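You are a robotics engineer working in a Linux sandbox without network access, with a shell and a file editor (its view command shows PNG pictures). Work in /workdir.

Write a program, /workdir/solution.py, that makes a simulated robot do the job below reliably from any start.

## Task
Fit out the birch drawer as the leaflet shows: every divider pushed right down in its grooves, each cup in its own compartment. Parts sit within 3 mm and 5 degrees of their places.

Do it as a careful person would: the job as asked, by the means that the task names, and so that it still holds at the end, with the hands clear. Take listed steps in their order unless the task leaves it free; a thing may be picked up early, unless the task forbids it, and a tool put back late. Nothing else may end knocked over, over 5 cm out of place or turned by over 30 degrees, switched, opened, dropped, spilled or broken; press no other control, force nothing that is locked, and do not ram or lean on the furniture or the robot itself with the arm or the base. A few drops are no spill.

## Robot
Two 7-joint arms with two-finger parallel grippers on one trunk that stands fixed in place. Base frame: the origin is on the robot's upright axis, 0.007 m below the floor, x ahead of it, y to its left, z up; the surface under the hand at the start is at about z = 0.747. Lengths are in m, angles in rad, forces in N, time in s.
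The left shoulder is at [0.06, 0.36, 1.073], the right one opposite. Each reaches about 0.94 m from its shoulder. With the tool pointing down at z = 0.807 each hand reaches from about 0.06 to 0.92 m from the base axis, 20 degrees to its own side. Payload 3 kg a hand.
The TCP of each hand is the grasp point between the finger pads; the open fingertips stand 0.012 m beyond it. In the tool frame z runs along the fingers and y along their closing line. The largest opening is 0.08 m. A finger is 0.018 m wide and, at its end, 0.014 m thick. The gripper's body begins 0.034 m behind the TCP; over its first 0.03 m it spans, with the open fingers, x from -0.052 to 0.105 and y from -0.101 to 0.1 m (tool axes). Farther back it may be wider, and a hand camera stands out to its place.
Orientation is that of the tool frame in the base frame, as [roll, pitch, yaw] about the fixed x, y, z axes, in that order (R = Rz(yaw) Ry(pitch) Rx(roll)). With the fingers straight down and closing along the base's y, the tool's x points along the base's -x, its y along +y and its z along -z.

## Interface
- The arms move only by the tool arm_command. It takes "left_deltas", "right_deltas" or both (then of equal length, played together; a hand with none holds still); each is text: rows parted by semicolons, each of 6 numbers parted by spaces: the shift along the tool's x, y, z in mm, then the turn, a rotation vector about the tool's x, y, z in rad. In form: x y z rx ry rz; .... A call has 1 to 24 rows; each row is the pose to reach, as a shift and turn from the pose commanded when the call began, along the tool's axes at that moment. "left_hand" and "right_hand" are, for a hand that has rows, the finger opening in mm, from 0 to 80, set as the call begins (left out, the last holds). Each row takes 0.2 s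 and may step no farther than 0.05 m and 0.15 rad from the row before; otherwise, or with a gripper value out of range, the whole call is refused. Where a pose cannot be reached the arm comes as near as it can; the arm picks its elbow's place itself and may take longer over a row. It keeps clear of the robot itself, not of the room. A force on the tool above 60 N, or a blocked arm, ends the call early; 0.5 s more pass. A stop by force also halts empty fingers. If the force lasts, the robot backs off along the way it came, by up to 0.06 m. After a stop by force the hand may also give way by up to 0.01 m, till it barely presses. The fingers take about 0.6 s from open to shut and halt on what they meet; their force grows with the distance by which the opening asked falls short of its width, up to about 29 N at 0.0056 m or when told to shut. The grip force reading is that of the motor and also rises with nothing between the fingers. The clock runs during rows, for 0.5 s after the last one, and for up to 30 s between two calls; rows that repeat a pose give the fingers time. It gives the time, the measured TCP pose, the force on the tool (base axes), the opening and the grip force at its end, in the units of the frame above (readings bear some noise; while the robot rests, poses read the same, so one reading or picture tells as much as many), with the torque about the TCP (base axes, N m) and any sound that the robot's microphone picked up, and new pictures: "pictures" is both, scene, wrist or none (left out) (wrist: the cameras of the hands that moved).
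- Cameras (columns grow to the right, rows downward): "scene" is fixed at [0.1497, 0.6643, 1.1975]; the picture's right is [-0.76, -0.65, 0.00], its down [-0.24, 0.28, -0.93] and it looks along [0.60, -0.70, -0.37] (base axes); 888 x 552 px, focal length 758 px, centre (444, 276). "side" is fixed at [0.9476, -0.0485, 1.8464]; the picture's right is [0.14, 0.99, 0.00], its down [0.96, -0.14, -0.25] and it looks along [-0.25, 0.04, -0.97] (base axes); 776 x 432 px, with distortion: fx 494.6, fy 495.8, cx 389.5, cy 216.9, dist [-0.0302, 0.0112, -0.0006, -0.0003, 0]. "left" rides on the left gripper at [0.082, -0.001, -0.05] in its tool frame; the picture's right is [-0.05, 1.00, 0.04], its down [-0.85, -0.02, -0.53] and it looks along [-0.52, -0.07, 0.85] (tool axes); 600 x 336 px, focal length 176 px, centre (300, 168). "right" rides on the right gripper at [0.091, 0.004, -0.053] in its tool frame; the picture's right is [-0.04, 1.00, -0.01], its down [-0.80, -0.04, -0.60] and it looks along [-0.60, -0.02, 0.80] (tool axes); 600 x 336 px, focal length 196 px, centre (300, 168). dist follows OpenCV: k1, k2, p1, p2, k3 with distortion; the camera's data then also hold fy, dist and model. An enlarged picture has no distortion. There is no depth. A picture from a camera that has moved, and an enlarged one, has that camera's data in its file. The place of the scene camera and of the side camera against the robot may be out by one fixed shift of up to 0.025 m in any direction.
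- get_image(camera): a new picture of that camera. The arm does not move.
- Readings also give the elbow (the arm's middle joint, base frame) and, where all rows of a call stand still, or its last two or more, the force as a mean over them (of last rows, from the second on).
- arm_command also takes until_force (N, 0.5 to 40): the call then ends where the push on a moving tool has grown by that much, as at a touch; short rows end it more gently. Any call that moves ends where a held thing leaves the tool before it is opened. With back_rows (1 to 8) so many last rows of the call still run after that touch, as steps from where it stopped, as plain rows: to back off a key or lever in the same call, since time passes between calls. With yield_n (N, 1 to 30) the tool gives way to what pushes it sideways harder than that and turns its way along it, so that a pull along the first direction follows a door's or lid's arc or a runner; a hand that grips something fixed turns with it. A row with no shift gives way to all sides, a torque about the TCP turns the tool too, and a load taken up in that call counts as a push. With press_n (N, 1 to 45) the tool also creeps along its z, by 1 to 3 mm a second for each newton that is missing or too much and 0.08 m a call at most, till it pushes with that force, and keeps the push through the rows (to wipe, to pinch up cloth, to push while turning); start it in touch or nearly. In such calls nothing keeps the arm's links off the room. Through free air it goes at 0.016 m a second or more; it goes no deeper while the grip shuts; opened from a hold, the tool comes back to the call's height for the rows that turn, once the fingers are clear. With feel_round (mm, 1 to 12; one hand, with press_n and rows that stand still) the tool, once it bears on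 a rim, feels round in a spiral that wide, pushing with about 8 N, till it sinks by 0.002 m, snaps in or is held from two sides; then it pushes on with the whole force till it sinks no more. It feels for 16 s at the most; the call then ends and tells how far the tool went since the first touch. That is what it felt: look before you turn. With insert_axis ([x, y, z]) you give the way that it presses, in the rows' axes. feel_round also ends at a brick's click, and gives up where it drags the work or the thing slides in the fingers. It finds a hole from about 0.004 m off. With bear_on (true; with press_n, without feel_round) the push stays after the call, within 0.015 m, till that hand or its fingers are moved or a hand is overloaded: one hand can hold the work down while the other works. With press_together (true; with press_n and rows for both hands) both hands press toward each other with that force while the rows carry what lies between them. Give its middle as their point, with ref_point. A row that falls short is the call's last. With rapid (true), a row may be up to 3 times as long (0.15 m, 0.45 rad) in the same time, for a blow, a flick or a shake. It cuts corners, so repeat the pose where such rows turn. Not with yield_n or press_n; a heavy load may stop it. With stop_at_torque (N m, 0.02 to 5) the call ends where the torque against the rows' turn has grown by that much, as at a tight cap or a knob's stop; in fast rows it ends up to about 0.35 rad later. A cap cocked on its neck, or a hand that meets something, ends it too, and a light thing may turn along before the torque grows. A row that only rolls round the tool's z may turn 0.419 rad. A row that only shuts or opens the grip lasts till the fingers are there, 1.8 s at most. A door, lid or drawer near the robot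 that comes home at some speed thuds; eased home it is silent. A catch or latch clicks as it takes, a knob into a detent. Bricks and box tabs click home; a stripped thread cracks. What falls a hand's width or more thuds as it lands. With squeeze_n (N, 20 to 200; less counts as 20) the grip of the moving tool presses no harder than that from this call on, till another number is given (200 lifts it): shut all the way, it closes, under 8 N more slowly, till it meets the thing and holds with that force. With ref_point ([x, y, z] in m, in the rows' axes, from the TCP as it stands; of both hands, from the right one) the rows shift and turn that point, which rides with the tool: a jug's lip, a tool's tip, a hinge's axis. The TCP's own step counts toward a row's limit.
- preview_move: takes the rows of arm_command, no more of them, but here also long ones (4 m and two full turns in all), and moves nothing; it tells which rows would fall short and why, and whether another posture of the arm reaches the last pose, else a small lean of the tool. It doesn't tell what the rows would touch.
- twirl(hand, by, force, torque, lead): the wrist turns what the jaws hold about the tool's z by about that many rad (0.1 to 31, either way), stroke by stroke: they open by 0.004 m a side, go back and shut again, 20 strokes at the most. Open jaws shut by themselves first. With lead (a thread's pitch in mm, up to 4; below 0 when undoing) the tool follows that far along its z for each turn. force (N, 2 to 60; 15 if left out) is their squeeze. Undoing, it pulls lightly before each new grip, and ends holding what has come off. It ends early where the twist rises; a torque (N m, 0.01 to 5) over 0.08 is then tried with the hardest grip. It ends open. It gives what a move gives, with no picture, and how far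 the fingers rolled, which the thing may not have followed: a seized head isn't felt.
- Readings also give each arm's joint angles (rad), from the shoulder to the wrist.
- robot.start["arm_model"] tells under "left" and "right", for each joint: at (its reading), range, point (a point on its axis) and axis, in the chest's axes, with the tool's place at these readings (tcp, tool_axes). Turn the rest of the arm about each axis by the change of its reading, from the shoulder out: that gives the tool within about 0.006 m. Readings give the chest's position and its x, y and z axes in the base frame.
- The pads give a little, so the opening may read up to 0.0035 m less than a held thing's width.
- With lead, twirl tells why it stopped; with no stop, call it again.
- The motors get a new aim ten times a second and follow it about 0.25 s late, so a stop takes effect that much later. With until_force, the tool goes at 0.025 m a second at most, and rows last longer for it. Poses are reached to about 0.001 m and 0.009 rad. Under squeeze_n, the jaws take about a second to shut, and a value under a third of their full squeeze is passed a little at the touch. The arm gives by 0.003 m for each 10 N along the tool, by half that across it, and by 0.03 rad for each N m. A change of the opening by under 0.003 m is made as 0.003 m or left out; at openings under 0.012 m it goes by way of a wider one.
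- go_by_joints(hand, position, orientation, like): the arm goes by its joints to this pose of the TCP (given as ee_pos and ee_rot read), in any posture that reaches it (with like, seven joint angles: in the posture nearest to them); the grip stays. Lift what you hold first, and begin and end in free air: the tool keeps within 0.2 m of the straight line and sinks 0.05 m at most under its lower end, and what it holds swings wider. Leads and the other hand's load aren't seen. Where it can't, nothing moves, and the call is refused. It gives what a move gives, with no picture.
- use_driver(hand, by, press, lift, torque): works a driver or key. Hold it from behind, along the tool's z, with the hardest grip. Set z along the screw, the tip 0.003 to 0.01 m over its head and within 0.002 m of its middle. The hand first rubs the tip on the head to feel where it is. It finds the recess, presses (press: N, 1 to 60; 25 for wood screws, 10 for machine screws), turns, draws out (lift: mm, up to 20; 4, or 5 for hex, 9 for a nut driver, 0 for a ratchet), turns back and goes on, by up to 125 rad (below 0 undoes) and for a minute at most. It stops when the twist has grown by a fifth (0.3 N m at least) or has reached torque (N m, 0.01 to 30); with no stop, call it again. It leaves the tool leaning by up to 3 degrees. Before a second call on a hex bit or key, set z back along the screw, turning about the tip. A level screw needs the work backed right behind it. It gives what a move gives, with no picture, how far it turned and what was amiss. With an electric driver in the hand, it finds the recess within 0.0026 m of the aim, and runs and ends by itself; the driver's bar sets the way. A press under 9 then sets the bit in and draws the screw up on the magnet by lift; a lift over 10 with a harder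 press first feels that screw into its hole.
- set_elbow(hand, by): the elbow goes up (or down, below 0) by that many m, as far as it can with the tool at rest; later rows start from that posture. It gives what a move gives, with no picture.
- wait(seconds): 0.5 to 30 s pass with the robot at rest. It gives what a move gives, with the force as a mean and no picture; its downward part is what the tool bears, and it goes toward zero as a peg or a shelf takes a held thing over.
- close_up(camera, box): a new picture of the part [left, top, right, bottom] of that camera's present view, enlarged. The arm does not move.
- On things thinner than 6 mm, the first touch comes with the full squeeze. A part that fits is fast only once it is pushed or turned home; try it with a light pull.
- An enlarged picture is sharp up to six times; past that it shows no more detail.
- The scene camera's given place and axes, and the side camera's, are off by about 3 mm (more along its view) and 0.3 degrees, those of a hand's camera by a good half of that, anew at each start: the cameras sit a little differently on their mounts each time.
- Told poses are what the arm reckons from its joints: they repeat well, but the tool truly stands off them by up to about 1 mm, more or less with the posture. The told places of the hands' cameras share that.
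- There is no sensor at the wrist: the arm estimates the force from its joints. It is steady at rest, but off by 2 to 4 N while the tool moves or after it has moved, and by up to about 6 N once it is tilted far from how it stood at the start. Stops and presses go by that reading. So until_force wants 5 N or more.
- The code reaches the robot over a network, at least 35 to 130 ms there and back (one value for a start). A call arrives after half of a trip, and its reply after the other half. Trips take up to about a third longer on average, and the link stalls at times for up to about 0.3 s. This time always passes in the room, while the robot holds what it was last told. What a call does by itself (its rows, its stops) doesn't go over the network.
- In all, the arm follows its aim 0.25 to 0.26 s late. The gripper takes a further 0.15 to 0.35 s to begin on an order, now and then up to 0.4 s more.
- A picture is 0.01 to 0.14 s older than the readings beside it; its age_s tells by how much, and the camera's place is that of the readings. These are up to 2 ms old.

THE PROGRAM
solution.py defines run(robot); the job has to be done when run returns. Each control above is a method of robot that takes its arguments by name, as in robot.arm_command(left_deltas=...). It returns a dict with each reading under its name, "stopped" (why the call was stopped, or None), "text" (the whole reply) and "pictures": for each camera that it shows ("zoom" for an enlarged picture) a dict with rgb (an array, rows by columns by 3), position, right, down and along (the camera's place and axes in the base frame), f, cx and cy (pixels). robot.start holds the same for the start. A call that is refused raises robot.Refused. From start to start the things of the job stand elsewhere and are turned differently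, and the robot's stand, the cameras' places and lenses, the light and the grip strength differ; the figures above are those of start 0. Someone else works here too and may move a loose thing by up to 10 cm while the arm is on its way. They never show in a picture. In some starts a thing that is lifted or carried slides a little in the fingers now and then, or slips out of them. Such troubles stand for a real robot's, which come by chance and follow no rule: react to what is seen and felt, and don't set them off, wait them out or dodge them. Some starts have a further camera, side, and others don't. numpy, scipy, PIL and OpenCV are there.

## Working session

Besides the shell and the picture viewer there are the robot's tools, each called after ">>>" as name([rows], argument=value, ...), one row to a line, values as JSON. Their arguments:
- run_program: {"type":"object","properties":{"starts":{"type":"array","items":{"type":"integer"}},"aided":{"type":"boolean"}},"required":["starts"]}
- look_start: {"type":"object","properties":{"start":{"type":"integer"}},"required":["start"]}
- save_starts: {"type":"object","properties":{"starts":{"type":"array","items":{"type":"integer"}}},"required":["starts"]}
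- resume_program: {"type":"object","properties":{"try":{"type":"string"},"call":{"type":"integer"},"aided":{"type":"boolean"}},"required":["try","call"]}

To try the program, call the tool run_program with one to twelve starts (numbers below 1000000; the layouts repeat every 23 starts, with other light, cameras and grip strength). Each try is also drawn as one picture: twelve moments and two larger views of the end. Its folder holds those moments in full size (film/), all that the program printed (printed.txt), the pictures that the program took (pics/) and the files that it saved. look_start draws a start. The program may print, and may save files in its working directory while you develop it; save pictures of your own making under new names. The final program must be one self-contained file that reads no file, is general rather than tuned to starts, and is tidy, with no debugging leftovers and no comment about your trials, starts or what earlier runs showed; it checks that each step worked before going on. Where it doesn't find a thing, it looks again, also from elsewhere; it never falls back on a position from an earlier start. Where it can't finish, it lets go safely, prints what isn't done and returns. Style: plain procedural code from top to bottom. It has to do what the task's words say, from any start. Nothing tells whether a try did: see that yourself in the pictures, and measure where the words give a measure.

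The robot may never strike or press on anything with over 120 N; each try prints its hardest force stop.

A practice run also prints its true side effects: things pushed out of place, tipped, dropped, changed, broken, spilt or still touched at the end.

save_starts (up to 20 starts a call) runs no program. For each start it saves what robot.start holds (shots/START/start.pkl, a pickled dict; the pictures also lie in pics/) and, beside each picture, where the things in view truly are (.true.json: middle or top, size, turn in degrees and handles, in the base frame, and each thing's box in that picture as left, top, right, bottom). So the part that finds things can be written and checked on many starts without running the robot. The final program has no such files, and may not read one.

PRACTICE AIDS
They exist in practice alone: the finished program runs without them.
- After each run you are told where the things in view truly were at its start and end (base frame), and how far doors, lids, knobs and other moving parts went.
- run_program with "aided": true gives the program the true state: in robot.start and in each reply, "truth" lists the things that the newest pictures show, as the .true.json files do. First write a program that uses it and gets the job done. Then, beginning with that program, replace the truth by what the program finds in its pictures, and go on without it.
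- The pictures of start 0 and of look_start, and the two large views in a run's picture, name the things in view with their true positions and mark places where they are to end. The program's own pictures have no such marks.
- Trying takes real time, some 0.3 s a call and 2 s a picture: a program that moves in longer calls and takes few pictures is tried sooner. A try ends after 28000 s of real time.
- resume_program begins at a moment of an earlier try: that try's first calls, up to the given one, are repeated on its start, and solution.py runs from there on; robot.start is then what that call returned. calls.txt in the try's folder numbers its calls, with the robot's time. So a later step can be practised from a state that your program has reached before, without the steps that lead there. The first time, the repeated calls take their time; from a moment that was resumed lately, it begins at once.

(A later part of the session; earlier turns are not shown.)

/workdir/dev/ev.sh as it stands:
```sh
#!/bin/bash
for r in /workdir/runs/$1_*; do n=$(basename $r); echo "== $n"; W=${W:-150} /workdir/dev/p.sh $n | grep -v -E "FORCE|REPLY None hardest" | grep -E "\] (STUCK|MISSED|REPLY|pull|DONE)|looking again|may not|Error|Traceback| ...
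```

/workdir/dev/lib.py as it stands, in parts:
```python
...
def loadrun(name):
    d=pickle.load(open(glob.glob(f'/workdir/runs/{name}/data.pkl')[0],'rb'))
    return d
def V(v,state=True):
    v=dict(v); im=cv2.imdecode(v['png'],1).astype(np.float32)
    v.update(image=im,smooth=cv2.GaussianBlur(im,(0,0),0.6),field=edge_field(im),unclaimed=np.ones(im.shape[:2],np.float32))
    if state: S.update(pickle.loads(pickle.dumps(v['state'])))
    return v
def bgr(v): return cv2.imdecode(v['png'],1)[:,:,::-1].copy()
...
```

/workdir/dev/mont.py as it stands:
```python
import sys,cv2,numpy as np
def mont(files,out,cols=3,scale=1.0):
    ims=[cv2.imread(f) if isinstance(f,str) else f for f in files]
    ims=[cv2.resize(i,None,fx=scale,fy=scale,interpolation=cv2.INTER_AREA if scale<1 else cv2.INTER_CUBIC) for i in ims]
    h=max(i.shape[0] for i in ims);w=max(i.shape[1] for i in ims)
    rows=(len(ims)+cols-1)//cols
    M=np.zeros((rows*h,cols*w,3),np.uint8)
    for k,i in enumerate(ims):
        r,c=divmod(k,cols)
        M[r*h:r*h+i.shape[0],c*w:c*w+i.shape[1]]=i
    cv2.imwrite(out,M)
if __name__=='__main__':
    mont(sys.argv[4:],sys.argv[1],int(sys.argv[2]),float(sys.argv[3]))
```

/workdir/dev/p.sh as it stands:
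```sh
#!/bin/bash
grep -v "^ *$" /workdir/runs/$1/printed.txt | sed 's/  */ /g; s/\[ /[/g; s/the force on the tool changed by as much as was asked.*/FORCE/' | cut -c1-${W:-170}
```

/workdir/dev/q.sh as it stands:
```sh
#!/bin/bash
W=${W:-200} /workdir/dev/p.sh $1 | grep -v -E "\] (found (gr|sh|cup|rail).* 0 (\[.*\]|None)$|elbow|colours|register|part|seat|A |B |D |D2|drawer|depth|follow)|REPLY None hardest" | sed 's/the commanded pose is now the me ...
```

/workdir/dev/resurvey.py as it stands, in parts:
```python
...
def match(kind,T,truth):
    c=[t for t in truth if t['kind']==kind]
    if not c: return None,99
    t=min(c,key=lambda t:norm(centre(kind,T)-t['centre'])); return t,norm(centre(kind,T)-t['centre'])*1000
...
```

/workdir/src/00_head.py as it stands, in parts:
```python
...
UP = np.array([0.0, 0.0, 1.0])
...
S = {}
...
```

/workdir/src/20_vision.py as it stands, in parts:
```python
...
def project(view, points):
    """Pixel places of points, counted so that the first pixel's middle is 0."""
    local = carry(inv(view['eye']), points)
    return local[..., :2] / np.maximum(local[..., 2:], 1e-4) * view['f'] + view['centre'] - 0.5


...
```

>>> run_program(starts=[186,190,191,192,193,194,195,184], aided=true)

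```text
start 186: the program ran to its end; ended at 1186 s after 687 calls; force stops 0; side effects: none; picture: runs/047_start186/film.png
truly, at the start (base frame, m): birch drawer middle [0.63, -0.035, 0.775], turned -91.0 degrees; long drawer rail middle [0.873, 0.006, 0.773], turned 88.0 degrees; grooved divider middle [0.705, 0.36, 0.773], turned 155.0 degrees; grooved divider middle [0.686, 0.319, 0.773], turned 155.0 degrees; grooved divider middle [0.668, 0.278, 0.773], turned -25.0 degrees; grooved divider middle [0.649, 0.237, 0.773], turned -25.0 degrees; short divider middle [0.551, -0.33, 0.773], turned -94.0 degrees; short divider middle [0.593, -0.333, 0.773], turned -94.0 degrees; short divider middle [0.634, -0.34, 0.773], turned -94.0 degrees; short divider middle [0.677, -0.338, 0.773], turned -94.0 degrees; short divider middle [0.719, -0.34, 0.773], turned -94.0 degrees; short divider middle [0.761, -0.337, 0.773], turned -94.0 degrees; short divider middle [0.803, -0.346, 0.773], turned -94.0 degrees; white organizer cup middle [0.648, -0.429, 0.775], turned -104.0 degrees; blue organizer cup middle [0.731, -0.498, 0.775], turned 107.0 degrees; red organizer cup middle [0.862, -0.449, 0.775], turned -101.0 degrees
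truly, at the end (base frame, m): birch drawer middle [0.633, -0.03, 0.775], turned -91.0 degrees; long drawer rail middle [0.681, -0.03, 0.776], turned 89.0 degrees; grooved divider middle [0.592, -0.146, 0.773], turned 179.0 degrees; grooved divider middle [0.594, -0.068, 0.774], turned 179.0 degrees; grooved divider middle [0.596, 0.01, 0.773], turned -1.0 degrees; grooved divider middle [0.598, 0.089, 0.773], turned -1.0 degrees; short divider middle [0.722, 0.086, 0.773], turned 179.0 degrees; short divider middle [0.72, 0.008, 0.774], turned 178.0 degrees; short divider middle [0.718, -0.07, 0.773], turned 178.0 degrees; short divider middle [0.597, 0.128, 0.773], turned -90.0 degrees; short divider middle [0.654, 0.048, 0.755], turned -91.0 degrees; short divider middle [0.637, 0.05, 0.782], turned -91.0 degrees; short divider middle [0.802, -0.346, 0.773], turned -94.0 degrees; white organizer cup middle [0.648, -0.429, 0.775], turned -104.0 degrees; blue organizer cup middle [0.731, -0.498, 0.775], turned 107.0 degrees; red organizer cup middle [0.862, -0.449, 0.775], turned -101.0 degrees

start 190: the program ran to its end; ended at 1194 s after 623 calls; force stops 0; side effects: none; picture: runs/047_start190/film.png
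truly, at the start (base frame, m): birch drawer middle [0.617, 0.023, 0.775], turned -87.0 degrees; long drawer rail middle [0.84, -0.038, 0.773], turned 100.0 degrees; grooved divider middle [0.718, 0.416, 0.773], turned 138.0 degrees; grooved divider middle [0.698, 0.373, 0.773], turned 139.0 degrees; grooved divider middle [0.657, 0.349, 0.773], turned 138.0 degrees; grooved divider middle [0.627, 0.315, 0.773], turned 138.0 degrees; short divider middle [0.532, -0.289, 0.773], turned -93.0 degrees; short divider middle [0.574, -0.291, 0.773], turned -93.0 degrees; short divider middle [0.616, -0.293, 0.773], turned -93.0 degrees; short divider middle [0.658, -0.295, 0.773], turned -93.0 degrees; short divider middle [0.7, -0.297, 0.773], turned -93.0 degrees; short divider middle [0.743, -0.299, 0.773], turned -93.0 degrees; short divider middle [0.785, -0.301, 0.773], turned -93.0 degrees; white organizer cup middle [0.752, -0.402, 0.775], turned -91.0 degrees; blue organizer cup middle [0.622, -0.419, 0.775], turned 13.0 degrees; red organizer cup middle [0.912, -0.404, 0.775], turned -82.0 degrees
truly, at the end (base frame, m): birch drawer middle [0.617, 0.025, 0.775], turned -87.0 degrees; long drawer rail middle [0.665, 0.028, 0.773], turned 93.0 degrees; grooved divider middle [0.586, -0.094, 0.773], turned -177.0 degrees; grooved divider middle [0.582, -0.016, 0.773], turned -177.0 degrees; grooved divider middle [0.577, 0.062, 0.773], turned -177.0 degrees; grooved divider middle [0.572, 0.14, 0.773], turned -177.0 degrees; short divider middle [0.696, 0.147, 0.773], turned -176.0 degrees; short divider middle [0.701, 0.069, 0.773], turned -176.0 degrees; short divider middle [0.705, -0.009, 0.773], turned -176.0 degrees; short divider middle [0.569, 0.179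, 0.773], turned -86.0 degrees; short divider middle [0.615, 0.104, 0.773], turned -86.0 degrees; short divider middle [0.544, -0.057, 0.773], turned -87.0 degrees; short divider middle [0.588, -0.134, 0.773], turned -88.0 degrees; white organizer cup middle [0.693, 0.187, 0.781], turned -11.0 degrees; blue organizer cup middle [0.7, 0.108, 0.781], turned 127.0 degrees; red organizer cup middle [0.703, 0.032, 0.781], turned -18.0 degrees

start 191: the program ran to its end; ended at 1305 s after 721 calls; force stops 0; side effects: none; picture: runs/047_start191/film.png
truly, at the start (base frame, m): birch drawer middle [0.644, 0.011, 0.779], turned 100.0 degrees; long drawer rail middle [0.88, -0.02, 0.777], turned 84.0 degrees; grooved divider middle [0.738, 0.433, 0.777], turned 164.0 degrees; grooved divider middle [0.726, 0.392, 0.777], turned 164.0 degrees; grooved divider middle [0.714, 0.35, 0.777], turned 164.0 degrees; grooved divider middle [0.703, 0.308, 0.777], turned 164.0 degrees; short divider middle [0.606, -0.283, 0.777], turned -91.0 degrees; short divider middle [0.646, -0.284, 0.777], turned -91.0 degrees; short divider middle [0.687, -0.284, 0.777], turned -91.0 degrees; short divider middle [0.727, -0.285, 0.777], turned -91.0 degrees; short divider middle [0.767, -0.292, 0.777], turned -93.0 degrees; short divider middle [0.807, -0.286, 0.777], turned -91.0 degrees; short divider middle [0.848, -0.287, 0.777], turned -91.0 degrees; white organizer cup middle [0.783, -0.445, 0.779], turned -82.0 degrees; blue organizer cup middle [0.509, -0.278, 0.779], turned 130.0 degrees; red organizer cup middle [0.92, -0.357, 0.779], turned -57.0 degrees
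truly, at the end (base frame, m): birch drawer middle [0.647, 0.009, 0.779], turned 99.0 degrees; long drawer rail middle [0.603, 0.003, 0.777], turned 99.0 degrees; grooved divider middle [0.667, 0.127, 0.777], turned -171.0 degrees; grooved divider middle [0.679, 0.053, 0.777], turned -171.0 degrees; grooved divider middle [0.691, -0.021, 0.777], turned -171.0 degrees; grooved divider middle [0.703, -0.095, 0.777], turned -171.0 degrees; short divider middle [0.583, -0.115, 0.777], turned -170.0 degrees; short divider middle [0.571, -0.041, 0.777], turned -170.0 degrees; short divider middle [0.559, 0.033, 0.777], turned -170.0 degrees; short divider middle [0.708, -0.133, 0.777], turned -81.0 degrees; short divider middle [0.659, -0.063, 0.777], turned -81.0 degrees; short divider middle [0.711, 0.096, 0.777], turned -81.0 degrees; short divider middle [0.661, 0.163, 0.777], turned -80.0 degrees; white organizer cup middle [0.59, -0.152, 0.785], turned -54.0 degrees; blue organizer cup middle [0.578, -0.079, 0.785], turned 139.0 degrees; red organizer cup middle [0.565, -0.006, 0.785], turned -30.0 degrees

start 192: the program ran to its end; ended at 1119 s after 594 calls; force stops 1, the hardest at 60 N; side effects: none; picture: runs/047_start192/film.png
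truly, at the start (base frame, m): birch drawer middle [0.666, -0.002, 0.774], turned -98.0 degrees; long drawer rail middle [0.887, -0.006, 0.772], turned 79.0 degrees; grooved divider middle [0.833, 0.423, 0.772], turned 163.0 degrees; grooved divider middle [0.818, 0.377, 0.772], turned 163.0 degrees; grooved divider middle [0.804, 0.331, 0.772], turned 163.0 degrees; grooved divider middle [0.79, 0.286, 0.772], turned 163.0 degrees; short divider middle [0.568, -0.271, 0.772], turned -99.0 degrees; short divider middle [0.612, -0.277, 0.772], turned -99.0 degrees; short divider middle [0.657, -0.284, 0.772], turned -99.0 degrees; short divider middle [0.699, -0.298, 0.772], turned -99.0 degrees; short divider middle [0.745, -0.297, 0.772], turned -99.0 degrees; short divider middle [0.788, -0.314, 0.772], turned -97.0 degrees; short divider middle [0.834, -0.314, 0.772], turned -97.0 degrees; white organizer cup middle [0.942, -0.386, 0.774], turned -118.0 degrees; blue organizer cup middle [0.732, -0.391, 0.774], turned -128.0 degrees; red organizer cup middle [0.567, -0.411, 0.774], turned 6.0 degrees
truly, at the end (base frame, m): birch drawer middle [0.669, -0.006, 0.774], turned -98.0 degrees; long drawer rail middle [0.719, -0.013, 0.772], turned 82.0 degrees; grooved divider middle [0.612, -0.124, 0.772], turned 172.0 degrees; grooved divider middle [0.623, -0.042, 0.772], turned 172.0 degrees; grooved divider middle [0.635, 0.04, 0.772], turned 172.0 degrees; grooved divider middle [0.646, 0.123, 0.772], turned 172.0 degrees; short divider middle [0.776, 0.104, 0.772], turned -7.0 degrees; short divider middle [0.766, 0.022, 0.772], turned 173.0 degrees; short divider middle [0.753, -0.06, 0.772], turned 172.0 degrees; short divider middle [0.652, 0.165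, 0.772], turned -97.0 degrees; short divider middle [0.683, 0.077, 0.772], turned -98.0 degrees; short divider middle [0.575, -0.076, 0.772], turned -98.0 degrees; short divider middle [0.605, -0.165, 0.772], turned -99.0 degrees; white organizer cup middle [0.782, 0.146, 0.781], turned -82.0 degrees; blue organizer cup middle [0.772, 0.064, 0.781], turned -88.0 degrees; red organizer cup middle [0.76, -0.018, 0.781], turned 60.0 degrees

start 193: the program ran to its end; ended at 1177 s after 617 calls; force stops 0; side effects: none; picture: runs/047_start193/film.png
truly, at the start (base frame, m): birch drawer middle [0.666, -0.055, 0.777], turned -90.0 degrees; long drawer rail middle [0.878, -0.012, 0.775], turned 94.0 degrees; grooved divider middle [0.679, 0.34, 0.775], turned 142.0 degrees; grooved divider middle [0.65, 0.303, 0.775], turned 142.0 degrees; grooved divider middle [0.621, 0.266, 0.775], turned 142.0 degrees; grooved divider middle [0.592, 0.23, 0.775], turned 142.0 degrees; short divider middle [0.58, -0.34, 0.775], turned -90.0 degrees; short divider middle [0.624, -0.34, 0.775], turned -90.0 degrees; short divider middle [0.668, -0.339, 0.775], turned -90.0 degrees; short divider middle [0.711, -0.339, 0.775], turned -90.0 degrees; short divider middle [0.756, -0.347, 0.775], turned -90.0 degrees; short divider middle [0.798, -0.338, 0.775], turned -90.0 degrees; short divider middle [0.842, -0.338, 0.775], turned -90.0 degrees; white organizer cup middle [0.745, -0.435, 0.778], turned -93.0 degrees; blue organizer cup middle [0.637, -0.476, 0.778], turned -40.0 degrees; red organizer cup middle [0.955, -0.438, 0.778], turned -64.0 degrees
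truly, at the end (base frame, m): birch drawer middle [0.677, -0.055, 0.777], turned -90.0 degrees; long drawer rail middle [0.726, -0.054, 0.775], turned 90.0 degrees; grooved divider middle [0.638, -0.176, 0.775], turned -180.0 degrees; grooved divider middle [0.638, -0.095, 0.775], turned -180.0 degrees; grooved divider middle [0.638, -0.014, 0.775], turned -180.0 degrees; grooved divider middle [0.638, 0.067, 0.775], turned -180.0 degrees; short divider middle [0.766, 0.067, 0.775], turned 180.0 degrees; short divider middle [0.767, -0.014, 0.775], turned 179.0 degrees; short divider middle [0.766, -0.096, 0.775], turned 179.0 degrees; short divider middle [0.637, 0.107, 0.775], turned -89.0 degrees; short divider middle [0.679, 0.027, 0.776], turned -90.0 degrees; short divider middle [0.596, -0.135, 0.775], turned -90.0 degrees; short divider middle [0.637, -0.217, 0.775], turned -91.0 degrees; white organizer cup middle [0.765, 0.107, 0.784], turned -17.0 degrees; blue organizer cup middle [0.767, 0.026, 0.784], turned -70.0 degrees; red organizer cup middle [0.766, -0.057, 0.784], turned 168.0 degrees

start 194: the program ran to its end; ended at 1132 s after 633 calls; force stops 0; side effects: none; picture: runs/047_start194/film.png
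truly, at the start (base frame, m): birch drawer middle [0.646, -0.02, 0.763], turned -95.0 degrees; long drawer rail middle [0.874, 0.018, 0.761], turned 95.0 degrees; grooved divider middle [0.713, 0.383, 0.761], turned 179.0 degrees; grooved divider middle [0.712, 0.338, 0.761], turned 179.0 degrees; grooved divider middle [0.711, 0.292, 0.761], turned 179.0 degrees; grooved divider middle [0.71, 0.247, 0.761], turned 179.0 degrees; short divider middle [0.44, -0.302, 0.761], turned -94.0 degrees; short divider middle [0.482, -0.305, 0.761], turned -94.0 degrees; short divider middle [0.524, -0.3, 0.761], turned -93.0 degrees; short divider middle [0.566, -0.31, 0.761], turned -94.0 degrees; short divider middle [0.608, -0.319, 0.761], turned -92.0 degrees; short divider middle [0.651, -0.316, 0.761], turned -94.0 degrees; short divider middle [0.693, -0.318, 0.761], turned -94.0 degrees; white organizer cup middle [0.785, -0.329, 0.764], turned -82.0 degrees; blue organizer cup middle [0.788, -0.404, 0.764], turned -5.0 degrees; red organizer cup middle [0.679, -0.471, 0.764], turned -61.0 degrees
truly, at the end (base frame, m): birch drawer middle [0.654, -0.011, 0.763], turned -95.0 degrees; long drawer rail middle [0.702, -0.015, 0.761], turned 85.0 degrees; grooved divider middle [0.606, -0.125, 0.761], turned 175.0 degrees; grooved divider middle [0.613, -0.047, 0.761], turned 175.0 degrees; grooved divider middle [0.62, 0.031, 0.761], turned 175.0 degrees; grooved divider middle [0.627, 0.11, 0.761], turned 175.0 degrees; short divider middle [0.75, 0.099, 0.761], turned -5.0 degrees; short divider middle [0.743, 0.02, 0.761], turned 175.0 degrees; short divider middle [0.736, -0.058, 0.761], turned 175.0 degrees; short divider middle [0.629, 0.149, 0.761],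 turned -94.0 degrees; short divider middle [0.663, 0.068, 0.761], turned -95.0 degrees; short divider middle [0.569, -0.081, 0.761], turned -95.0 degrees; short divider middle [0.601, -0.164, 0.761], turned -96.0 degrees; white organizer cup middle [0.754, 0.137, 0.77], turned -11.0 degrees; blue organizer cup middle [0.749, 0.059, 0.77], turned 96.0 degrees; red organizer cup middle [0.741, -0.019, 0.77], turned -25.0 degrees

start 195: the program ran to its end; ended at 1451 s after 785 calls; force stops 0; side effects: none; picture: runs/047_start195/film.png
truly, at the start (base frame, m): birch drawer middle [0.706, 0.026, 0.779], turned -96.0 degrees; long drawer rail middle [0.913, 0.08, 0.777], turned 77.0 degrees; grooved divider middle [0.693, 0.471, 0.777], turned 173.0 degrees; grooved divider middle [0.687, 0.424, 0.777], turned 173.0 degrees; grooved divider middle [0.681, 0.376, 0.777], turned 173.0 degrees; grooved divider middle [0.675, 0.328, 0.777], turned 173.0 degrees; short divider middle [0.579, -0.249, 0.777], turned -95.0 degrees; short divider middle [0.622, -0.256, 0.777], turned -94.0 degrees; short divider middle [0.668, -0.257, 0.777], turned -95.0 degrees; short divider middle [0.712, -0.261, 0.777], turned -95.0 degrees; short divider middle [0.757, -0.265, 0.777], turned -95.0 degrees; short divider middle [0.801, -0.28, 0.777], turned -96.0 degrees; short divider middle [0.846, -0.273, 0.777], turned -95.0 degrees; white organizer cup middle [0.868, -0.378, 0.78], turned -92.0 degrees; blue organizer cup middle [0.712, -0.382, 0.78], turned -167.0 degrees; red organizer cup middle [0.632, -0.348, 0.78], turned -102.0 degrees
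truly, at the end (base frame, m): birch drawer middle [0.711, 0.028, 0.779], turned -97.0 degrees; long drawer rail middle [0.761, 0.022, 0.777], turned 83.0 degrees; grooved divider middle [0.655, -0.091, 0.777], turned 173.0 degrees; grooved divider middle [0.666, -0.009, 0.777], turned 173.0 degrees; grooved divider middle [0.676, 0.074, 0.777], turned 173.0 degrees; grooved divider middle [0.686, 0.156, 0.777], turned 173.0 degrees; short divider middle [0.807, 0.059, 0.777], turned -7.0 degrees; short divider middle [0.817, 0.141, 0.777], turned -7.0 degrees; short divider middle [0.797, -0.024, 0.777], turned -7.0 degrees; short divider middle [0.69, 0.198, 0.777], turned -96.0 degrees; short divider middle [0.723, 0.111, 0.777], turned 83.0 degrees; short divider middle [0.618, -0.044, 0.777], turned -98.0 degrees; short divider middle [0.65, -0.131, 0.777], turned -96.0 degrees; white organizer cup middle [0.823, 0.184, 0.786], turned -128.0 degrees; blue organizer cup middle [0.813, 0.1, 0.786], turned -173.0 degrees; red organizer cup middle [0.804, 0.019, 0.786], turned -106.0 degrees

start 184: the program ran to its end; ended at 1542 s after 799 calls; force stops 1, the hardest at 66 N; side effects: none; picture: runs/047_start184/film.png
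truly, at the start (base frame, m): birch drawer middle [0.682, 0.013, 0.775], turned -88.0 degrees; long drawer rail middle [0.849, 0.002, 0.773], turned 94.0 degrees; grooved divider middle [0.73, 0.385, 0.773], turned -169.0 degrees; grooved divider middle [0.737, 0.344, 0.773], turned -169.0 degrees; grooved divider middle [0.745, 0.303, 0.773], turned -169.0 degrees; grooved divider middle [0.753, 0.262, 0.773], turned -169.0 degrees; short divider middle [0.554, -0.254, 0.773], turned -101.0 degrees; short divider middle [0.592, -0.262, 0.773], turned -101.0 degrees; short divider middle [0.63, -0.269, 0.773], turned -101.0 degrees; short divider middle [0.668, -0.276, 0.773], turned -101.0 degrees; short divider middle [0.706, -0.284, 0.773], turned -101.0 degrees; short divider middle [0.745, -0.291, 0.773], turned -101.0 degrees; short divider middle [0.783, -0.299, 0.773], turned -101.0 degrees; white organizer cup middle [0.654, -0.386, 0.776], turned -106.0 degrees; blue organizer cup middle [0.944, -0.442, 0.776], turned -52.0 degrees; red organizer cup middle [0.798, -0.437, 0.776], turned -105.0 degrees
truly, at the end (base frame, m): birch drawer middle [0.684, 0.014, 0.775], turned -88.0 degrees; long drawer rail middle [0.728, 0.016, 0.773], turned 92.0 degrees; grooved divider middle [0.645, 0.121, 0.773], turned -178.0 degrees; grooved divider middle [0.648, 0.049, 0.773], turned -178.0 degrees; grooved divider middle [0.65, -0.023, 0.773], turned -178.0 degrees; grooved divider middle [0.653, -0.095, 0.773], turned -178.0 degrees; short divider middle [0.759, 0.125, 0.773], turned 2.0 degrees; short divider middle [0.762, 0.053, 0.773], turned 2.0 degrees; short divider middle [0.764, -0.02, 0.773], turned -178.0 degrees; short divider middle [0.643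, 0.157, 0.773], turned -87.0 degrees; short divider middle [0.683, 0.087, 0.773], turned -88.0 degrees; short divider middle [0.614, -0.06, 0.773], turned -87.0 degrees; short divider middle [0.653, -0.132, 0.773], turned -89.0 degrees; white organizer cup middle [0.758, 0.161, 0.781], turned -27.0 degrees; blue organizer cup middle [0.76, 0.089, 0.781], turned -169.0 degrees; red organizer cup middle [0.764, 0.017, 0.781], turned 2.0 degrees
```

```bash
cd /workdir; dev/ev.sh 047; cat > dev/push.py <<'E'
import re,sys,glob
for r in sorted(glob.glob('/workdir/runs/%s*'%sys.argv[1])):
    t=open(r+'/printed.txt').read()
    out=[];cur=None
    for l in t.split('\n'):
        m=re.match(r'\[(\d+)\] (\w+).* (direct|IN GROOVES)',l)
        if m: cur=[m.group(2)[0]+m.group(1)]; out.append(cur)
        m=re.search(r'pushed (\d+) \[(.*?)\] \[(.*?)\]',l)
        if m and cur: cur.append('%.0fN'%(float(m.group(3).replace(',',' ').split()[2])))
        m=re.search(r'felt (\S+) (\S+)',l)
        if m and cur: cur[-1]+=('@' if float(m.group(1))==0 else '~')+m.group(2)
        m=re.search(r'proud \[(.*?)\]',l)
        if m and cur: cur.append('(%s)'%','.join('%d'%round(float(x)) for x in m.group(1).split()))
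    print(r[-3:],' | '.join(' '.join(c) for c in out if len(c)>int(sys.argv[2])))
E
python3 dev/push.py 047 1
```

```text
== 047_start184
[49] REPLY stopped in row 3 (left hand): the held thing left the tool;  stopped in row 3 (left hand): the he
rail: the arm could not go on; looking again.
[121] pull 0.08
[136] pull 0.07967392549932201
rail: the hand met something; looking again.
[312] MISSED THE GROOVE
[688] REPLY stopped in row 3 (right hand): the force on the tool passed its limit at 66 N (the readings are from after the stop); the commanded pose i
[798] DONE
== 047_start186
[372] REPLY stopped in row 12 (right hand): the held thing left the tool;  stopped in row 12 (right hand): t
cross divider: the arm could not go on; looking again.
[686] STUCK a divider does not go right down
== 047_start190
blue cup: the fingers missed the part; looking again.
[622] DONE
== 047_start191
[169] REPLY stopped in row 4 (left hand): the held thing left the tool;  stopped in row 4 (left hand): the h
grooved divider: the arm could not go on; looking again.
[425] MISSED THE GROOVE
[560] MISSED THE GROOVE
[568] MISSED THE GROOVE
[576] MISSED THE GROOVE
cross divider: the divider did not enter its grooves; looking again.
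[720] DONE
== 047_start192
[89] REPLY stopped in row 3 (left hand): the force on the tool passed its limit at 60 N (the readings are from after the stop); the commanded pose is 
[482] REPLY stopped in row 8 (right hand): the arm was blocked (forearm on something outside);  the right fo
[483] REPLY None left hand : row 10 (row 10: the arm would meet the other arm; short by 0.024 m and 0.05
white cup: the arm could not go on; looking again.
[486] REPLY stopped in row 2 (right hand): the arm was blocked (forearm on something outside);  the right fo
[593] DONE
== 047_start193
[616] DONE
== 047_start194
[68] MISSED THE GROOVE
[133] REPLY stopped in row 4 (left hand): the held thing left the tool;  stopped in row 4 (left hand): the h
grooved divider: the arm could not go on; looking again.
[632] DONE
== 047_start195
[42] pull 0.08
[784] DONE
184 r246 10N (0,0) 52N@2.2 | g297 21N (0,0) 50N@2.5 | g338 19N (0,1) 50N@2.3 | g370 10N (0,0) 51N@2.1 | g402 11N (0,0) 50N@2.4 | b447 7N (0,0) 51N@2.5 | b496 7N (0,0) 50N@2.2 | b534 3N (0,0) 50N@2.0 | c573 5N (0,0) 52N@2.3 | c607 15N (0,0) 52N@2.4 | c640 9N (0,0) 52N@2.2 | c670 7N (-1,-1) 52N@2.1
186 r54 6N (0,0) 51N@2.4 | g87 24N (0,0) 54N@2.1 | g121 8N (0,0) 53N@2.3 | g153 22N (0,0) 52N@1.8 | g189 6N (0,0) 50N@2.4 | b223 9N (0,0) 52N@1.9 | b261 25N (0,1) 50N@2.1 | b297 9N (0,0) 52N@1.9 | c331 11N (0,0) 18N@1.6 | c441 38N (38,19) 46N~12.8 50N~11.6 51N@11.7 (11,10) 50N~11.4 51N~11.2 53N@11.2 (11,10) 51N~11.1 51N~11.1 51N@11.2 (10,9) 51N~11.1 51N~11.2 50N@11.2 (11,10) 51N~11.1 52N~11.2 51N@11.1 (11,10) 52N~10.9 52N~11.2 50N@11.2 (11,10) 50N~11.1 50N~11.0 51N@11.2 (11,10) 51N~11.1 50N~11.1 51N@11.2
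190 r53 4N (0,0) 50N@1.6 | g86 22N (0,0) 54N@2.0 | g119 20N (0,0) 12N@1.1 | g147 16N (0,0) 50N@1.5 | g180 17N (0,0) 50N@1.9 | b215 7N (0,0) 51N@2.2 | b254 9N (1,0) 49N@2.2 | b289 7N (0,0) 50N@1.7 | c324 8N (0,0) 50N@1.9 | c362 17N (0,0) 51N@1.7 | c395 23N (0,0) 52N@2.0 | c426 11N (0,0) 51N@1.9
191 r55 3N (0,-1) 51N@1.9 | g92 26N (0,0) 50N@2.0 | g127 20N (-1,0) 52N@2.1 | g238 19N (0,0) 52N@1.8 | g272 25N (0,0) 52N@2.2 | b307 9N (0,0) 54N@2.1 | b342 7N (0,0) 52N@1.9 | b377 5N (0,0) 48N@1.5 | c411 52N (0,-1) 52N@1.8 | c456 18N (0,0) 51N@1.8 | c487 31N (5,0) 52N~2.2 51N~2.3 38N@2.2 | c613 22N (0,0) 54N@1.8
192 r54 7N (0,1) 3N@1.7 | g92 25N (0,0) 51N@2.5 | g127 20N (0,0) 51N@2.0 | g161 26N (0,0) 51N@1.8 | g197 22N (0,0) 51N@2.3 | b245 8N (0,0) 51N@2.2 | b283 5N (0,0) 16N@2.5 | b316 4N (0,0) 51N@1.7 | c352 3N (0,0) 6N@1.4 | c380 26N (-1,-1) 9N@1.6 | c411 30N (0,0) 20N@1.6 | c441 6N (0,0) 23N@1.3
193 r53 6N (0,0) 50N@2.3 | g91 46N (0,10) 52N~2.3 52N~2.4 48N@2.4 | g149 45N (0,0) 49N@2.2 | g184 38N (0,0) 49N@2.1 | g219 41N (0,0) 50N@2.4 | b258 8N (0,0) 49N@2.3 | b295 27N (0,0) 50N@2.4 | b334 5N (0,0) 49N@2.3 | c370 4N (0,0) 48N@2.4 | c402 44N (0,1) 49N@2.6 | c442 32N (0,0) 50N@2.5 | c476 10N (0,0) 51N@2.5
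194 r53 4N (1,-1) 17N@1.5 | g92 24N (0,0) 52N@1.9 | g202 33N (1,0) 34N@1.9 | g234 44N (0,0) 42N@1.5 | g269 23N (0,0) 53N@1.8 | b307 8N (0,0) 53N@1.8 | b346 5N (0,0) 53N@2.0 | b382 5N (0,0) 52N@1.9 | c417 8N (0,0) 54N@2.3 | c452 25N (0,0) 53N@2.0 | c489 29N (1,1) 52N@2.4 | c522 7N (0,0) 53N@2.1
195 r69 8N (1,0) 50N@2.2 | g119 41N (0,10) 51N~2.0 53N~2.4 51N@2.1 | g175 40N (1,12) 51N~1.8 51N~2.0 52N@2.0 | g230 40N (1,12) 51N~1.7 52N~2.2 50N@1.9 | g286 8N (0,0) 50N@2.0 | b320 7N (0,0) 51N@2.4 | b369 7N (0,0) 37N@1.8 | b405 10N (0,0) 51N@2.2 | c455 10N (0,0) 52N@2.0 | c488 42N (0,1) 51N@1.9 | c538 42N (-6,-3) 52N~2.2 53N~2.2 52N@2.4 | c598 30N (0,0) 52N@2.3
```

```bash
cd /workdir; W=200 dev/q.sh 047_start186 | awk -F'[][]' '$2>=360 && $2<=470' | head -30; echo; W=330 dev/q.sh 047_start192 | awk -F'[][]' '$2>=468 && $2<=525'; echo;  dev/p.sh 047_start191 | awk -F'[][]' '$2>=543 && $2<=577' | grep -v -E "register|part|drawer"
```

```text
[360] felt 0 1.6
[365] cross divider direct right cost 0.4 span 10 [0. 0. 35.09] pitch -0.00 roll 0.00
[368] relocate short [0.51 -0.52 0. 0. -0. -2.26] 0.98
[370] shut 0.01 28.4
[372] REPLY stopped in row 12 (right hand): the held thing left the tool;  stopped in row 12 (right hand): the held thing left the tool; the commanded pose is
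[373] SETBACK [('short divider', [0.644, 0.047, 0.777], -103.0, 90)]
[441] found short 0.30 [621.46 49.38 776. ] 79 90 [22.54 -4.38]
[441] short relay None
[441] cross divider direct right cost 2.0 span 10 [-22.04 0. 40.09] pitch -0.00 roll 0.00
[445] relocate short [-1.04 -0.15 0. 0. 0. -1.31] 0.79
[447] shut 0.0094 28.4
[457] REPLY stopped in row 4 (right hand): FORCE
[464] pushed 6 [-1.74 -2.23 -1.25 15.74 -8.97 -5.25] [-7.2, -6.3, 38.5]
[468] proud [38.16 18.67]
[470] REPLY stopped in row 10 (right hand): FORCE

[470] relocate cup [-0.7 -0.6 0. 0. -0. -0. ] 0.89
[472] shut 0.0612 58.9
[478] down [-0.28 0.22 -0.03 -2.84 0. -1.82]
[480] white cup direct left cost 0.0 span 4 [-14.61 -25.3 63.97] pitch -0.00 roll 0.00
[482] REPLY stopped in row 8 (right hand): the arm was blocked (forearm on something outside);  the right forearm leant on something, up to 100 N
[483] REPLY None left hand out of reach, approached as far as the arm can: row 10 (row 10: the arm would meet the other arm; short by 0.024 m and 0.052 rad)
[484] SETBACK [('birch drawer', [0.669, -0.006, 0.774], -98.0, 0), ('white organizer cup', [0.441, 0.0, 0.774], -133.0, 0)]
[486] REPLY stopped in row 2 (right hand): the arm was blocked (forearm on something outside);  the right forearm leant on something, up to 121 N
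[518] white cup direct left cost 0.1 span 4 [-25.3 -14.61 63.97] pitch -0.00 roll 0.00
[521] relocate cup [-0.42 1.03 0. -0. -0. -0. ] 0.92
[523] shut 0.0042 58.9

[543] pushed 4 [-1.94 -4.99 -1.47 23. 0.05 4.06] [-11.6, -7.6, 37.8]
[544] felt 0 2.2
[546] cross divider direct right cost 2.8 span 10 [-11.55 0. 33.3 ] pitch -0.30 roll 0.00
[548] relocate short [0.27 -0.17 -0. 0. 0. -1.48] 0.92
[550] shut 0.0096 31.8
[556] seat [0.34 -0.47 -0. 0. -0. 13.43] span -0.7
[557] A [-1.45 -0.09 2.97 -1.45 -0.26 12.48]
[558] B [1.74 -0.02 -3.2 1.74 0.16 6.08]
[559] D [1.71 -1.78 -5.8 1.71 -1.88 2.79]
[560] D2 [3.93 -1.77 -4.14 4.15 -1.89 -0.16]
[560] MISSED THE GROOVE
[564] seat [0.43 -0.11 -0. 0. -0. 3.06] span -0.9
[565] A [-1.56 -0.12 2.11 -1.56 -0. 11.61]
[566] B [2.07 0.66 -3.55 2.07 0.45 6.03]
[567] D [1.63 -1.89 -6.05 1.63 -1.83 2.69]
[568] D2 [2.76 -1.88 -4.54 2.81 -1.84 2.37]
[568] MISSED THE GROOVE
[572] seat [0.35 -0.39 -0. -0. -0. 11.05] span -0.7
[573] A [-1.83 0.27 1.47 -1.83 0.17 11.04]
[574] B [2.13 -0.65 -3.51 2.13 -0.52 6.21]
[575] D [1.99 -1.51 -6.98 1.99 -1.36 1.48]
[576] D2 [3.27 -1.5 -4.14 3.38 -1.36 1.49]
[576] MISSED THE GROOVE
```

View /workdir/runs/047_start186/film.png

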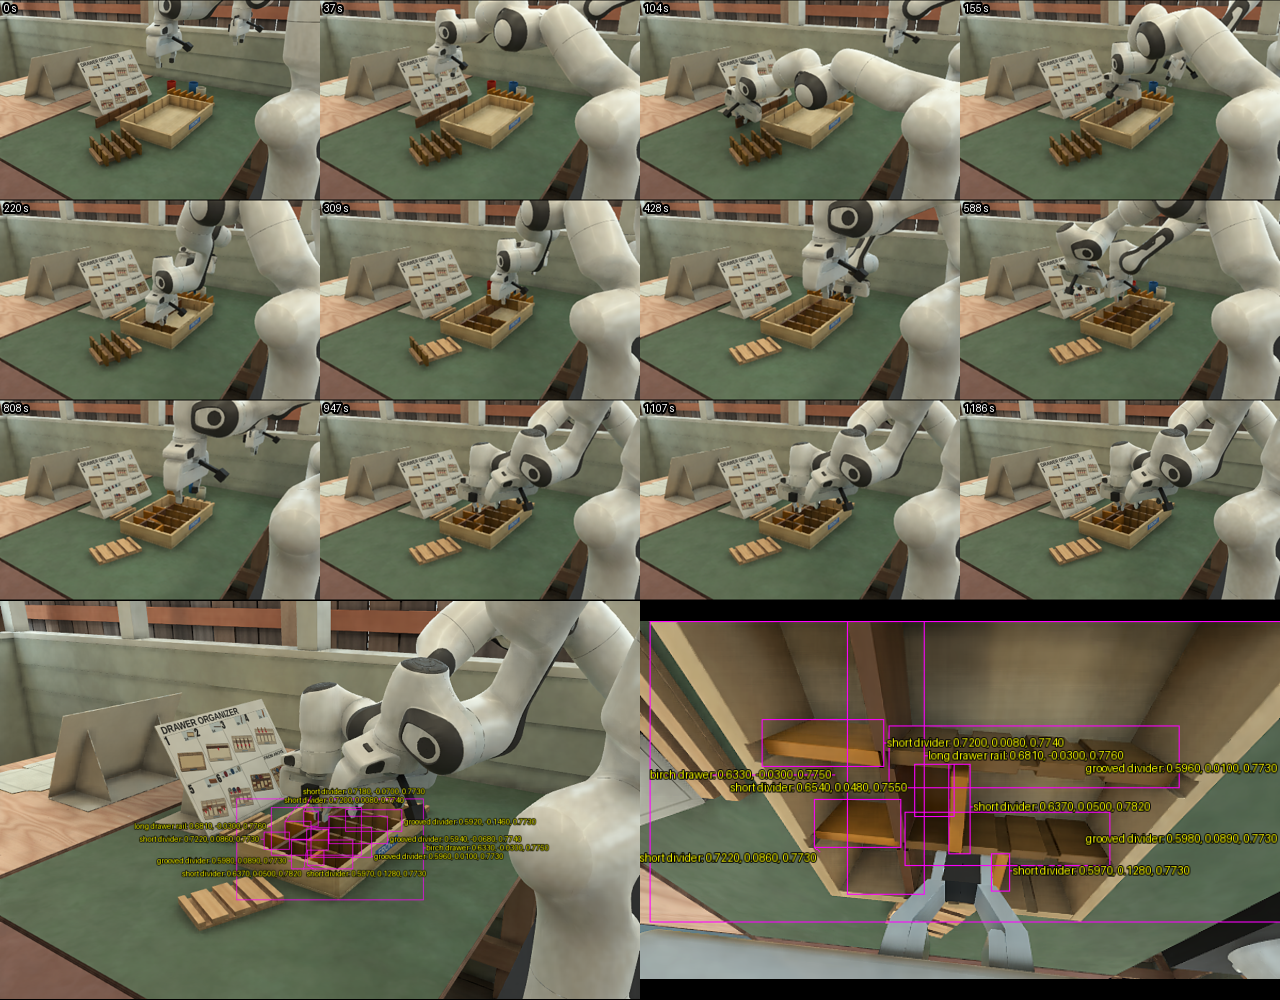

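```bash
cd /workdir; cat dev/jt.py; grep wall runs/047*/printed.txt | cut -c10-80; cat > /tmp/a.py <<'E'
exec(open('/workdir/dev/lib.py').read())
np.set_printoptions(precision=2)
d=loadrun('047_start192'); S.update(d['state'])
for c,name,kw,r,st in d['trace']:
    if 455<c<490 and ('right_deltas' in kw or kw.get('hand')=='right'):
        e=np.array(r['right_elbow']); print(c,name[:4],'/'.join(st[2:-1])[-30:],np.array(r['right_ee_pos']),np.array(r['right_joint angles']),e,'%.3f'%(S['wall']@np.r_[e,1]))
for n in sorted(glob.glob('/workdir/runs/047*')):
    d=loadrun(n.split('/')[-1]); w=d['state']['wall']; print(n[-3:],'shoulder %.3f'%(w@[.06,-.36,0,1]),np.sort([w@np.r_[r['right_elbow'],1] for c,name,kw,r,st in d['trace'] if 'right_deltas' in kw])[:6]*1000//1)
E
python3 /tmp/a.py
```

```text
exec(open('/workdir/dev/lib.py').read())
d=loadrun(sys.argv[1]); h=sys.argv[2]; np.set_printoptions(precision=2)
for c,name,kw,r,st in d['trace']:
    if int(sys.argv[3])<=c<=int(sys.argv[4]) and (h+'_deltas' in kw or kw.get('hand')==h):
        print(c,name[:5],[s for s in st if s not in('send','move','travel','raise_elbow')][-1][:9],np.array(r[h+'_ee_pos']),np.array(r[h+'_joint angles']),np.array(r[h+'_elbow']),(r['stopped'] or '')[:30], r['text'].split('\n')[0][:80] if name=='set_elbow' else '')
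start184/printed.txt:[13] wall -4.0 0.6450000000000001 0.24781542
start186/printed.txt:[13] wall -20.5 0.6600000000000001 0.19257613
start190/printed.txt:[13] wall -18.0 0.6450000000000001 0.30887985
start191/printed.txt:[13] wall -5.0 0.6120000000000001 0.22600062
start192/printed.txt:[13] wall -20.5 0.6270000000000001 0.24824642
start193/printed.txt:[13] wall -1.5000000000000002 0.6240000000000001 0
start194/printed.txt:[13] wall -25.0 0.6360000000000001 0.23791862
start195/printed.txt:[13] wall -5.5 0.6210000000000001 0.21850356
456 arm_ enter_grooves/push_down/move [ 0.61 -0.16  0.79] [ 0.4   0.57 -0.05  2.09  0.06  0.48 -1.11] [ 0.28 -0.27  1.29] 0.243
457 arm_ enter_grooves/push_down/move [ 0.6  -0.16  0.79] [ 0.41  0.57 -0.06  2.09  0.06  0.48 -1.1 ] [ 0.28 -0.27  1.29] 0.244
458 arm_ let_go/set_fingers [ 0.6  -0.16  0.79] [ 0.41  0.57 -0.06  2.09  0.06  0.48 -1.1 ] [ 0.28 -0.27  1.29] 0.244
459 arm_ lift/move [ 0.6  -0.16  0.84] [ 0.41  0.45 -0.06  2.11  0.04  0.58 -1.09] [ 0.26 -0.28  1.32] 0.223
461 arm_ press_home/press/travel/move [ 0.6  -0.16  0.84] [ 0.4   0.44 -0.05  2.12  0.05  0.58 -1.11] [ 0.25 -0.28  1.32] 0.222
462 arm_ press_home/press/move [ 0.6  -0.16  0.81] [ 0.39  0.52 -0.04  2.1   0.05  0.52 -1.12] [ 0.27 -0.28  1.31] 0.234
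463 arm_ ress_home/press/push_down/move [ 0.61 -0.16  0.81] [ 0.39  0.52 -0.04  2.1   0.05  0.52 -1.12] [ 0.27 -0.28  1.31] 0.234
464 arm_ ress_home/press/push_down/move [ 0.61 -0.16  0.81] [ 0.39  0.52 -0.04  2.1   0.05  0.52 -1.12] [ 0.27 -0.28  1.31] 0.234
465 arm_ ress_home/press/push_down/move [ 0.6  -0.16  0.81] [ 0.39  0.52 -0.04  2.1   0.05  0.53 -1.11] [ 0.27 -0.28  1.31] 0.234
466 arm_ press_home/press/move [ 0.6  -0.16  0.84] [ 0.42  0.45 -0.07  2.11  0.07  0.59 -1.13] [ 0.25 -0.28  1.32] 0.224
468 arm_ relay/take/travel/move [ 0.76 -0.27  0.89] [ 0.33  0.59 -0.22  1.81  0.17  0.46 -0.69] [ 0.3  -0.3   1.29] 0.222
469 arm_ relay/take/travel/move [ 0.92 -0.38  0.87] [ 0.12  1.07 -0.21  1.16  0.41  0.35 -0.28] [ 0.37 -0.34  1.16] 0.212
471 arm_ relay/take/move [ 0.94 -0.39  0.8 ] [ 0.09  1.37 -0.24  0.8   0.42  0.41 -0.23] [ 0.39 -0.35  1.06] 0.205
472 arm_ relay/take/set_fingers [ 0.94 -0.39  0.8 ] [ 0.1   1.37 -0.24  0.8   0.42  0.41 -0.22] [ 0.39 -0.35  1.06] 0.206
473 arm_ relay/take/move [ 0.94 -0.38  0.82] [ 0.11  1.29 -0.24  0.88  0.42  0.41 -0.23] [ 0.39 -0.34  1.08] 0.210
474 arm_ relay/set_down/travel/move [ 0.71 -0.21  0.89] [ 0.89  0.6  -0.58  2.11  0.51  0.    0.09] [ 0.24 -0.21  1.3 ] 0.289
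475 set_ relay/set_down/travel [ 0.71 -0.2   0.89] [ 0.67  0.53 -0.48  2.12 -0.46 -0.    0.89] [ 0.26 -0.25  1.31] 0.251
476 arm_ relay/set_down/travel/move [0.44 0.   0.83] [ 1.87  0.65 -0.99  2.45 -0.37  0.12  1.67] [ 0.06 -0.12  1.3 ] 0.303
477 arm_ relay/set_down/move [0.44 0.   0.8 ] [ 1.82  0.72 -0.93  2.42 -0.35  0.08  1.69] [ 0.06 -0.11  1.28] 0.321
478 arm_ relay/set_down/move [0.44 0.   0.8 ] [ 1.81  0.73 -0.92  2.42 -0.35  0.07  1.69] [ 0.06 -0.1   1.27] 0.323
479 arm_ ay/set_down/let_go/set_fingers [0.44 0.   0.8 ] [ 1.81  0.73 -0.91  2.42 -0.34  0.08  1.69] [ 0.06 -0.1   1.27] 0.323
480 arm_ relay/set_down/lift/move [0.44 0.   0.87] [ 1.98  0.51 -1.12  2.46 -0.45  0.24  1.66] [ 0.05 -0.16  1.33] 0.267
481 set_ park/travel [0.44 0.   0.88] [ 1.52  0.3  -0.7   2.4  -0.99  0.42  2.04] [ 0.12 -0.21  1.36] 0.242
482 arm_ park/travel/move [ 0.4  -0.15  0.98] [ 1.28 -0.49 -0.7   2.76 -0.9   0.75  1.41] [ 0.08 -0.46  1.38] -0.008
485 set_ travel [ 0.4  -0.15  0.98] [ 1.19 -0.46 -0.61  2.76 -0.85  0.71  1.38] [ 0.07 -0.45  1.39] -0.001
486 arm_ travel/move [ 0.39 -0.16  0.98] [ 1.08 -0.5  -0.53  2.79 -0.77  0.72  1.26] [ 0.06 -0.46  1.39] -0.012
488 set_ und/look_down/look/park/travel [ 0.39 -0.16  0.98] [ 0.94 -0.47 -0.38  2.81 -0.68  0.68  1.2 ] [ 0.04 -0.44  1.39] 0.001
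489 arm_ ook_down/look/park/travel/move [ 0.35 -0.34  1.06] [ 0.75 -1.02 -0.61  2.8  -0.53  1.31  0.55] [-0.08 -0.55  1.3 ] -0.150
184 shoulder 0.229 [116. 145. 149. 149. 175. 186.]
186 shoulder 0.156 [30. 44. 70. 83. 83. 84.]
190 shoulder 0.109 [-1.  8. 10. 13. 31. 45.]
191 shoulder 0.193 [172. 173. 175. 176. 176. 177.]
192 shoulder 0.081 [-150.  -19.  -15.  -12.  -11.  -10.]
193 shoulder 0.303 [209. 252. 273. 274. 274. 275.]
194 shoulder 0.080 [-63. -44. -40.  11.  12.  14.]
195 shoulder 0.175 [ 84.  93.  97. 102. 106. 130.]
```

```bash
cd /workdir; cat > /tmp/a.py <<'E'
exec(open('/workdir/dev/lib.py').read())
ims=[]
for n in (186,192,194):
    d=loadrun('047_start%d'%n); v=[v for v in d['views'] if v['by']=='find_wall'][0]; view=V(v); S['wall']=d['state']['wall']
    n=S['wall'][:3]; p=S['home']-n*(S['wall']@np.r_[S['home'],1]); im=bgr(v)
    for u,w in project(view,p+np.cross(n,UP)*np.linspace(-.25,.25,30)[:,None]): cv2.circle(im,(int(u),int(w)),1,(255,0,255),-1)
    ims.append(im)
ims+=[cv2.resize(cv2.imread(f),(600,336)) for f in ['/workdir/runs/047_start192/pics/000_scene.png','/workdir/runs/047_start192/pics/000_right.png']]+[bgr(loadrun('047_start192')['views'][1])]
mont(ims,'/workdir/dev/a.png',2)
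E
python3 /tmp/a.py
```

```text
(no output)
```

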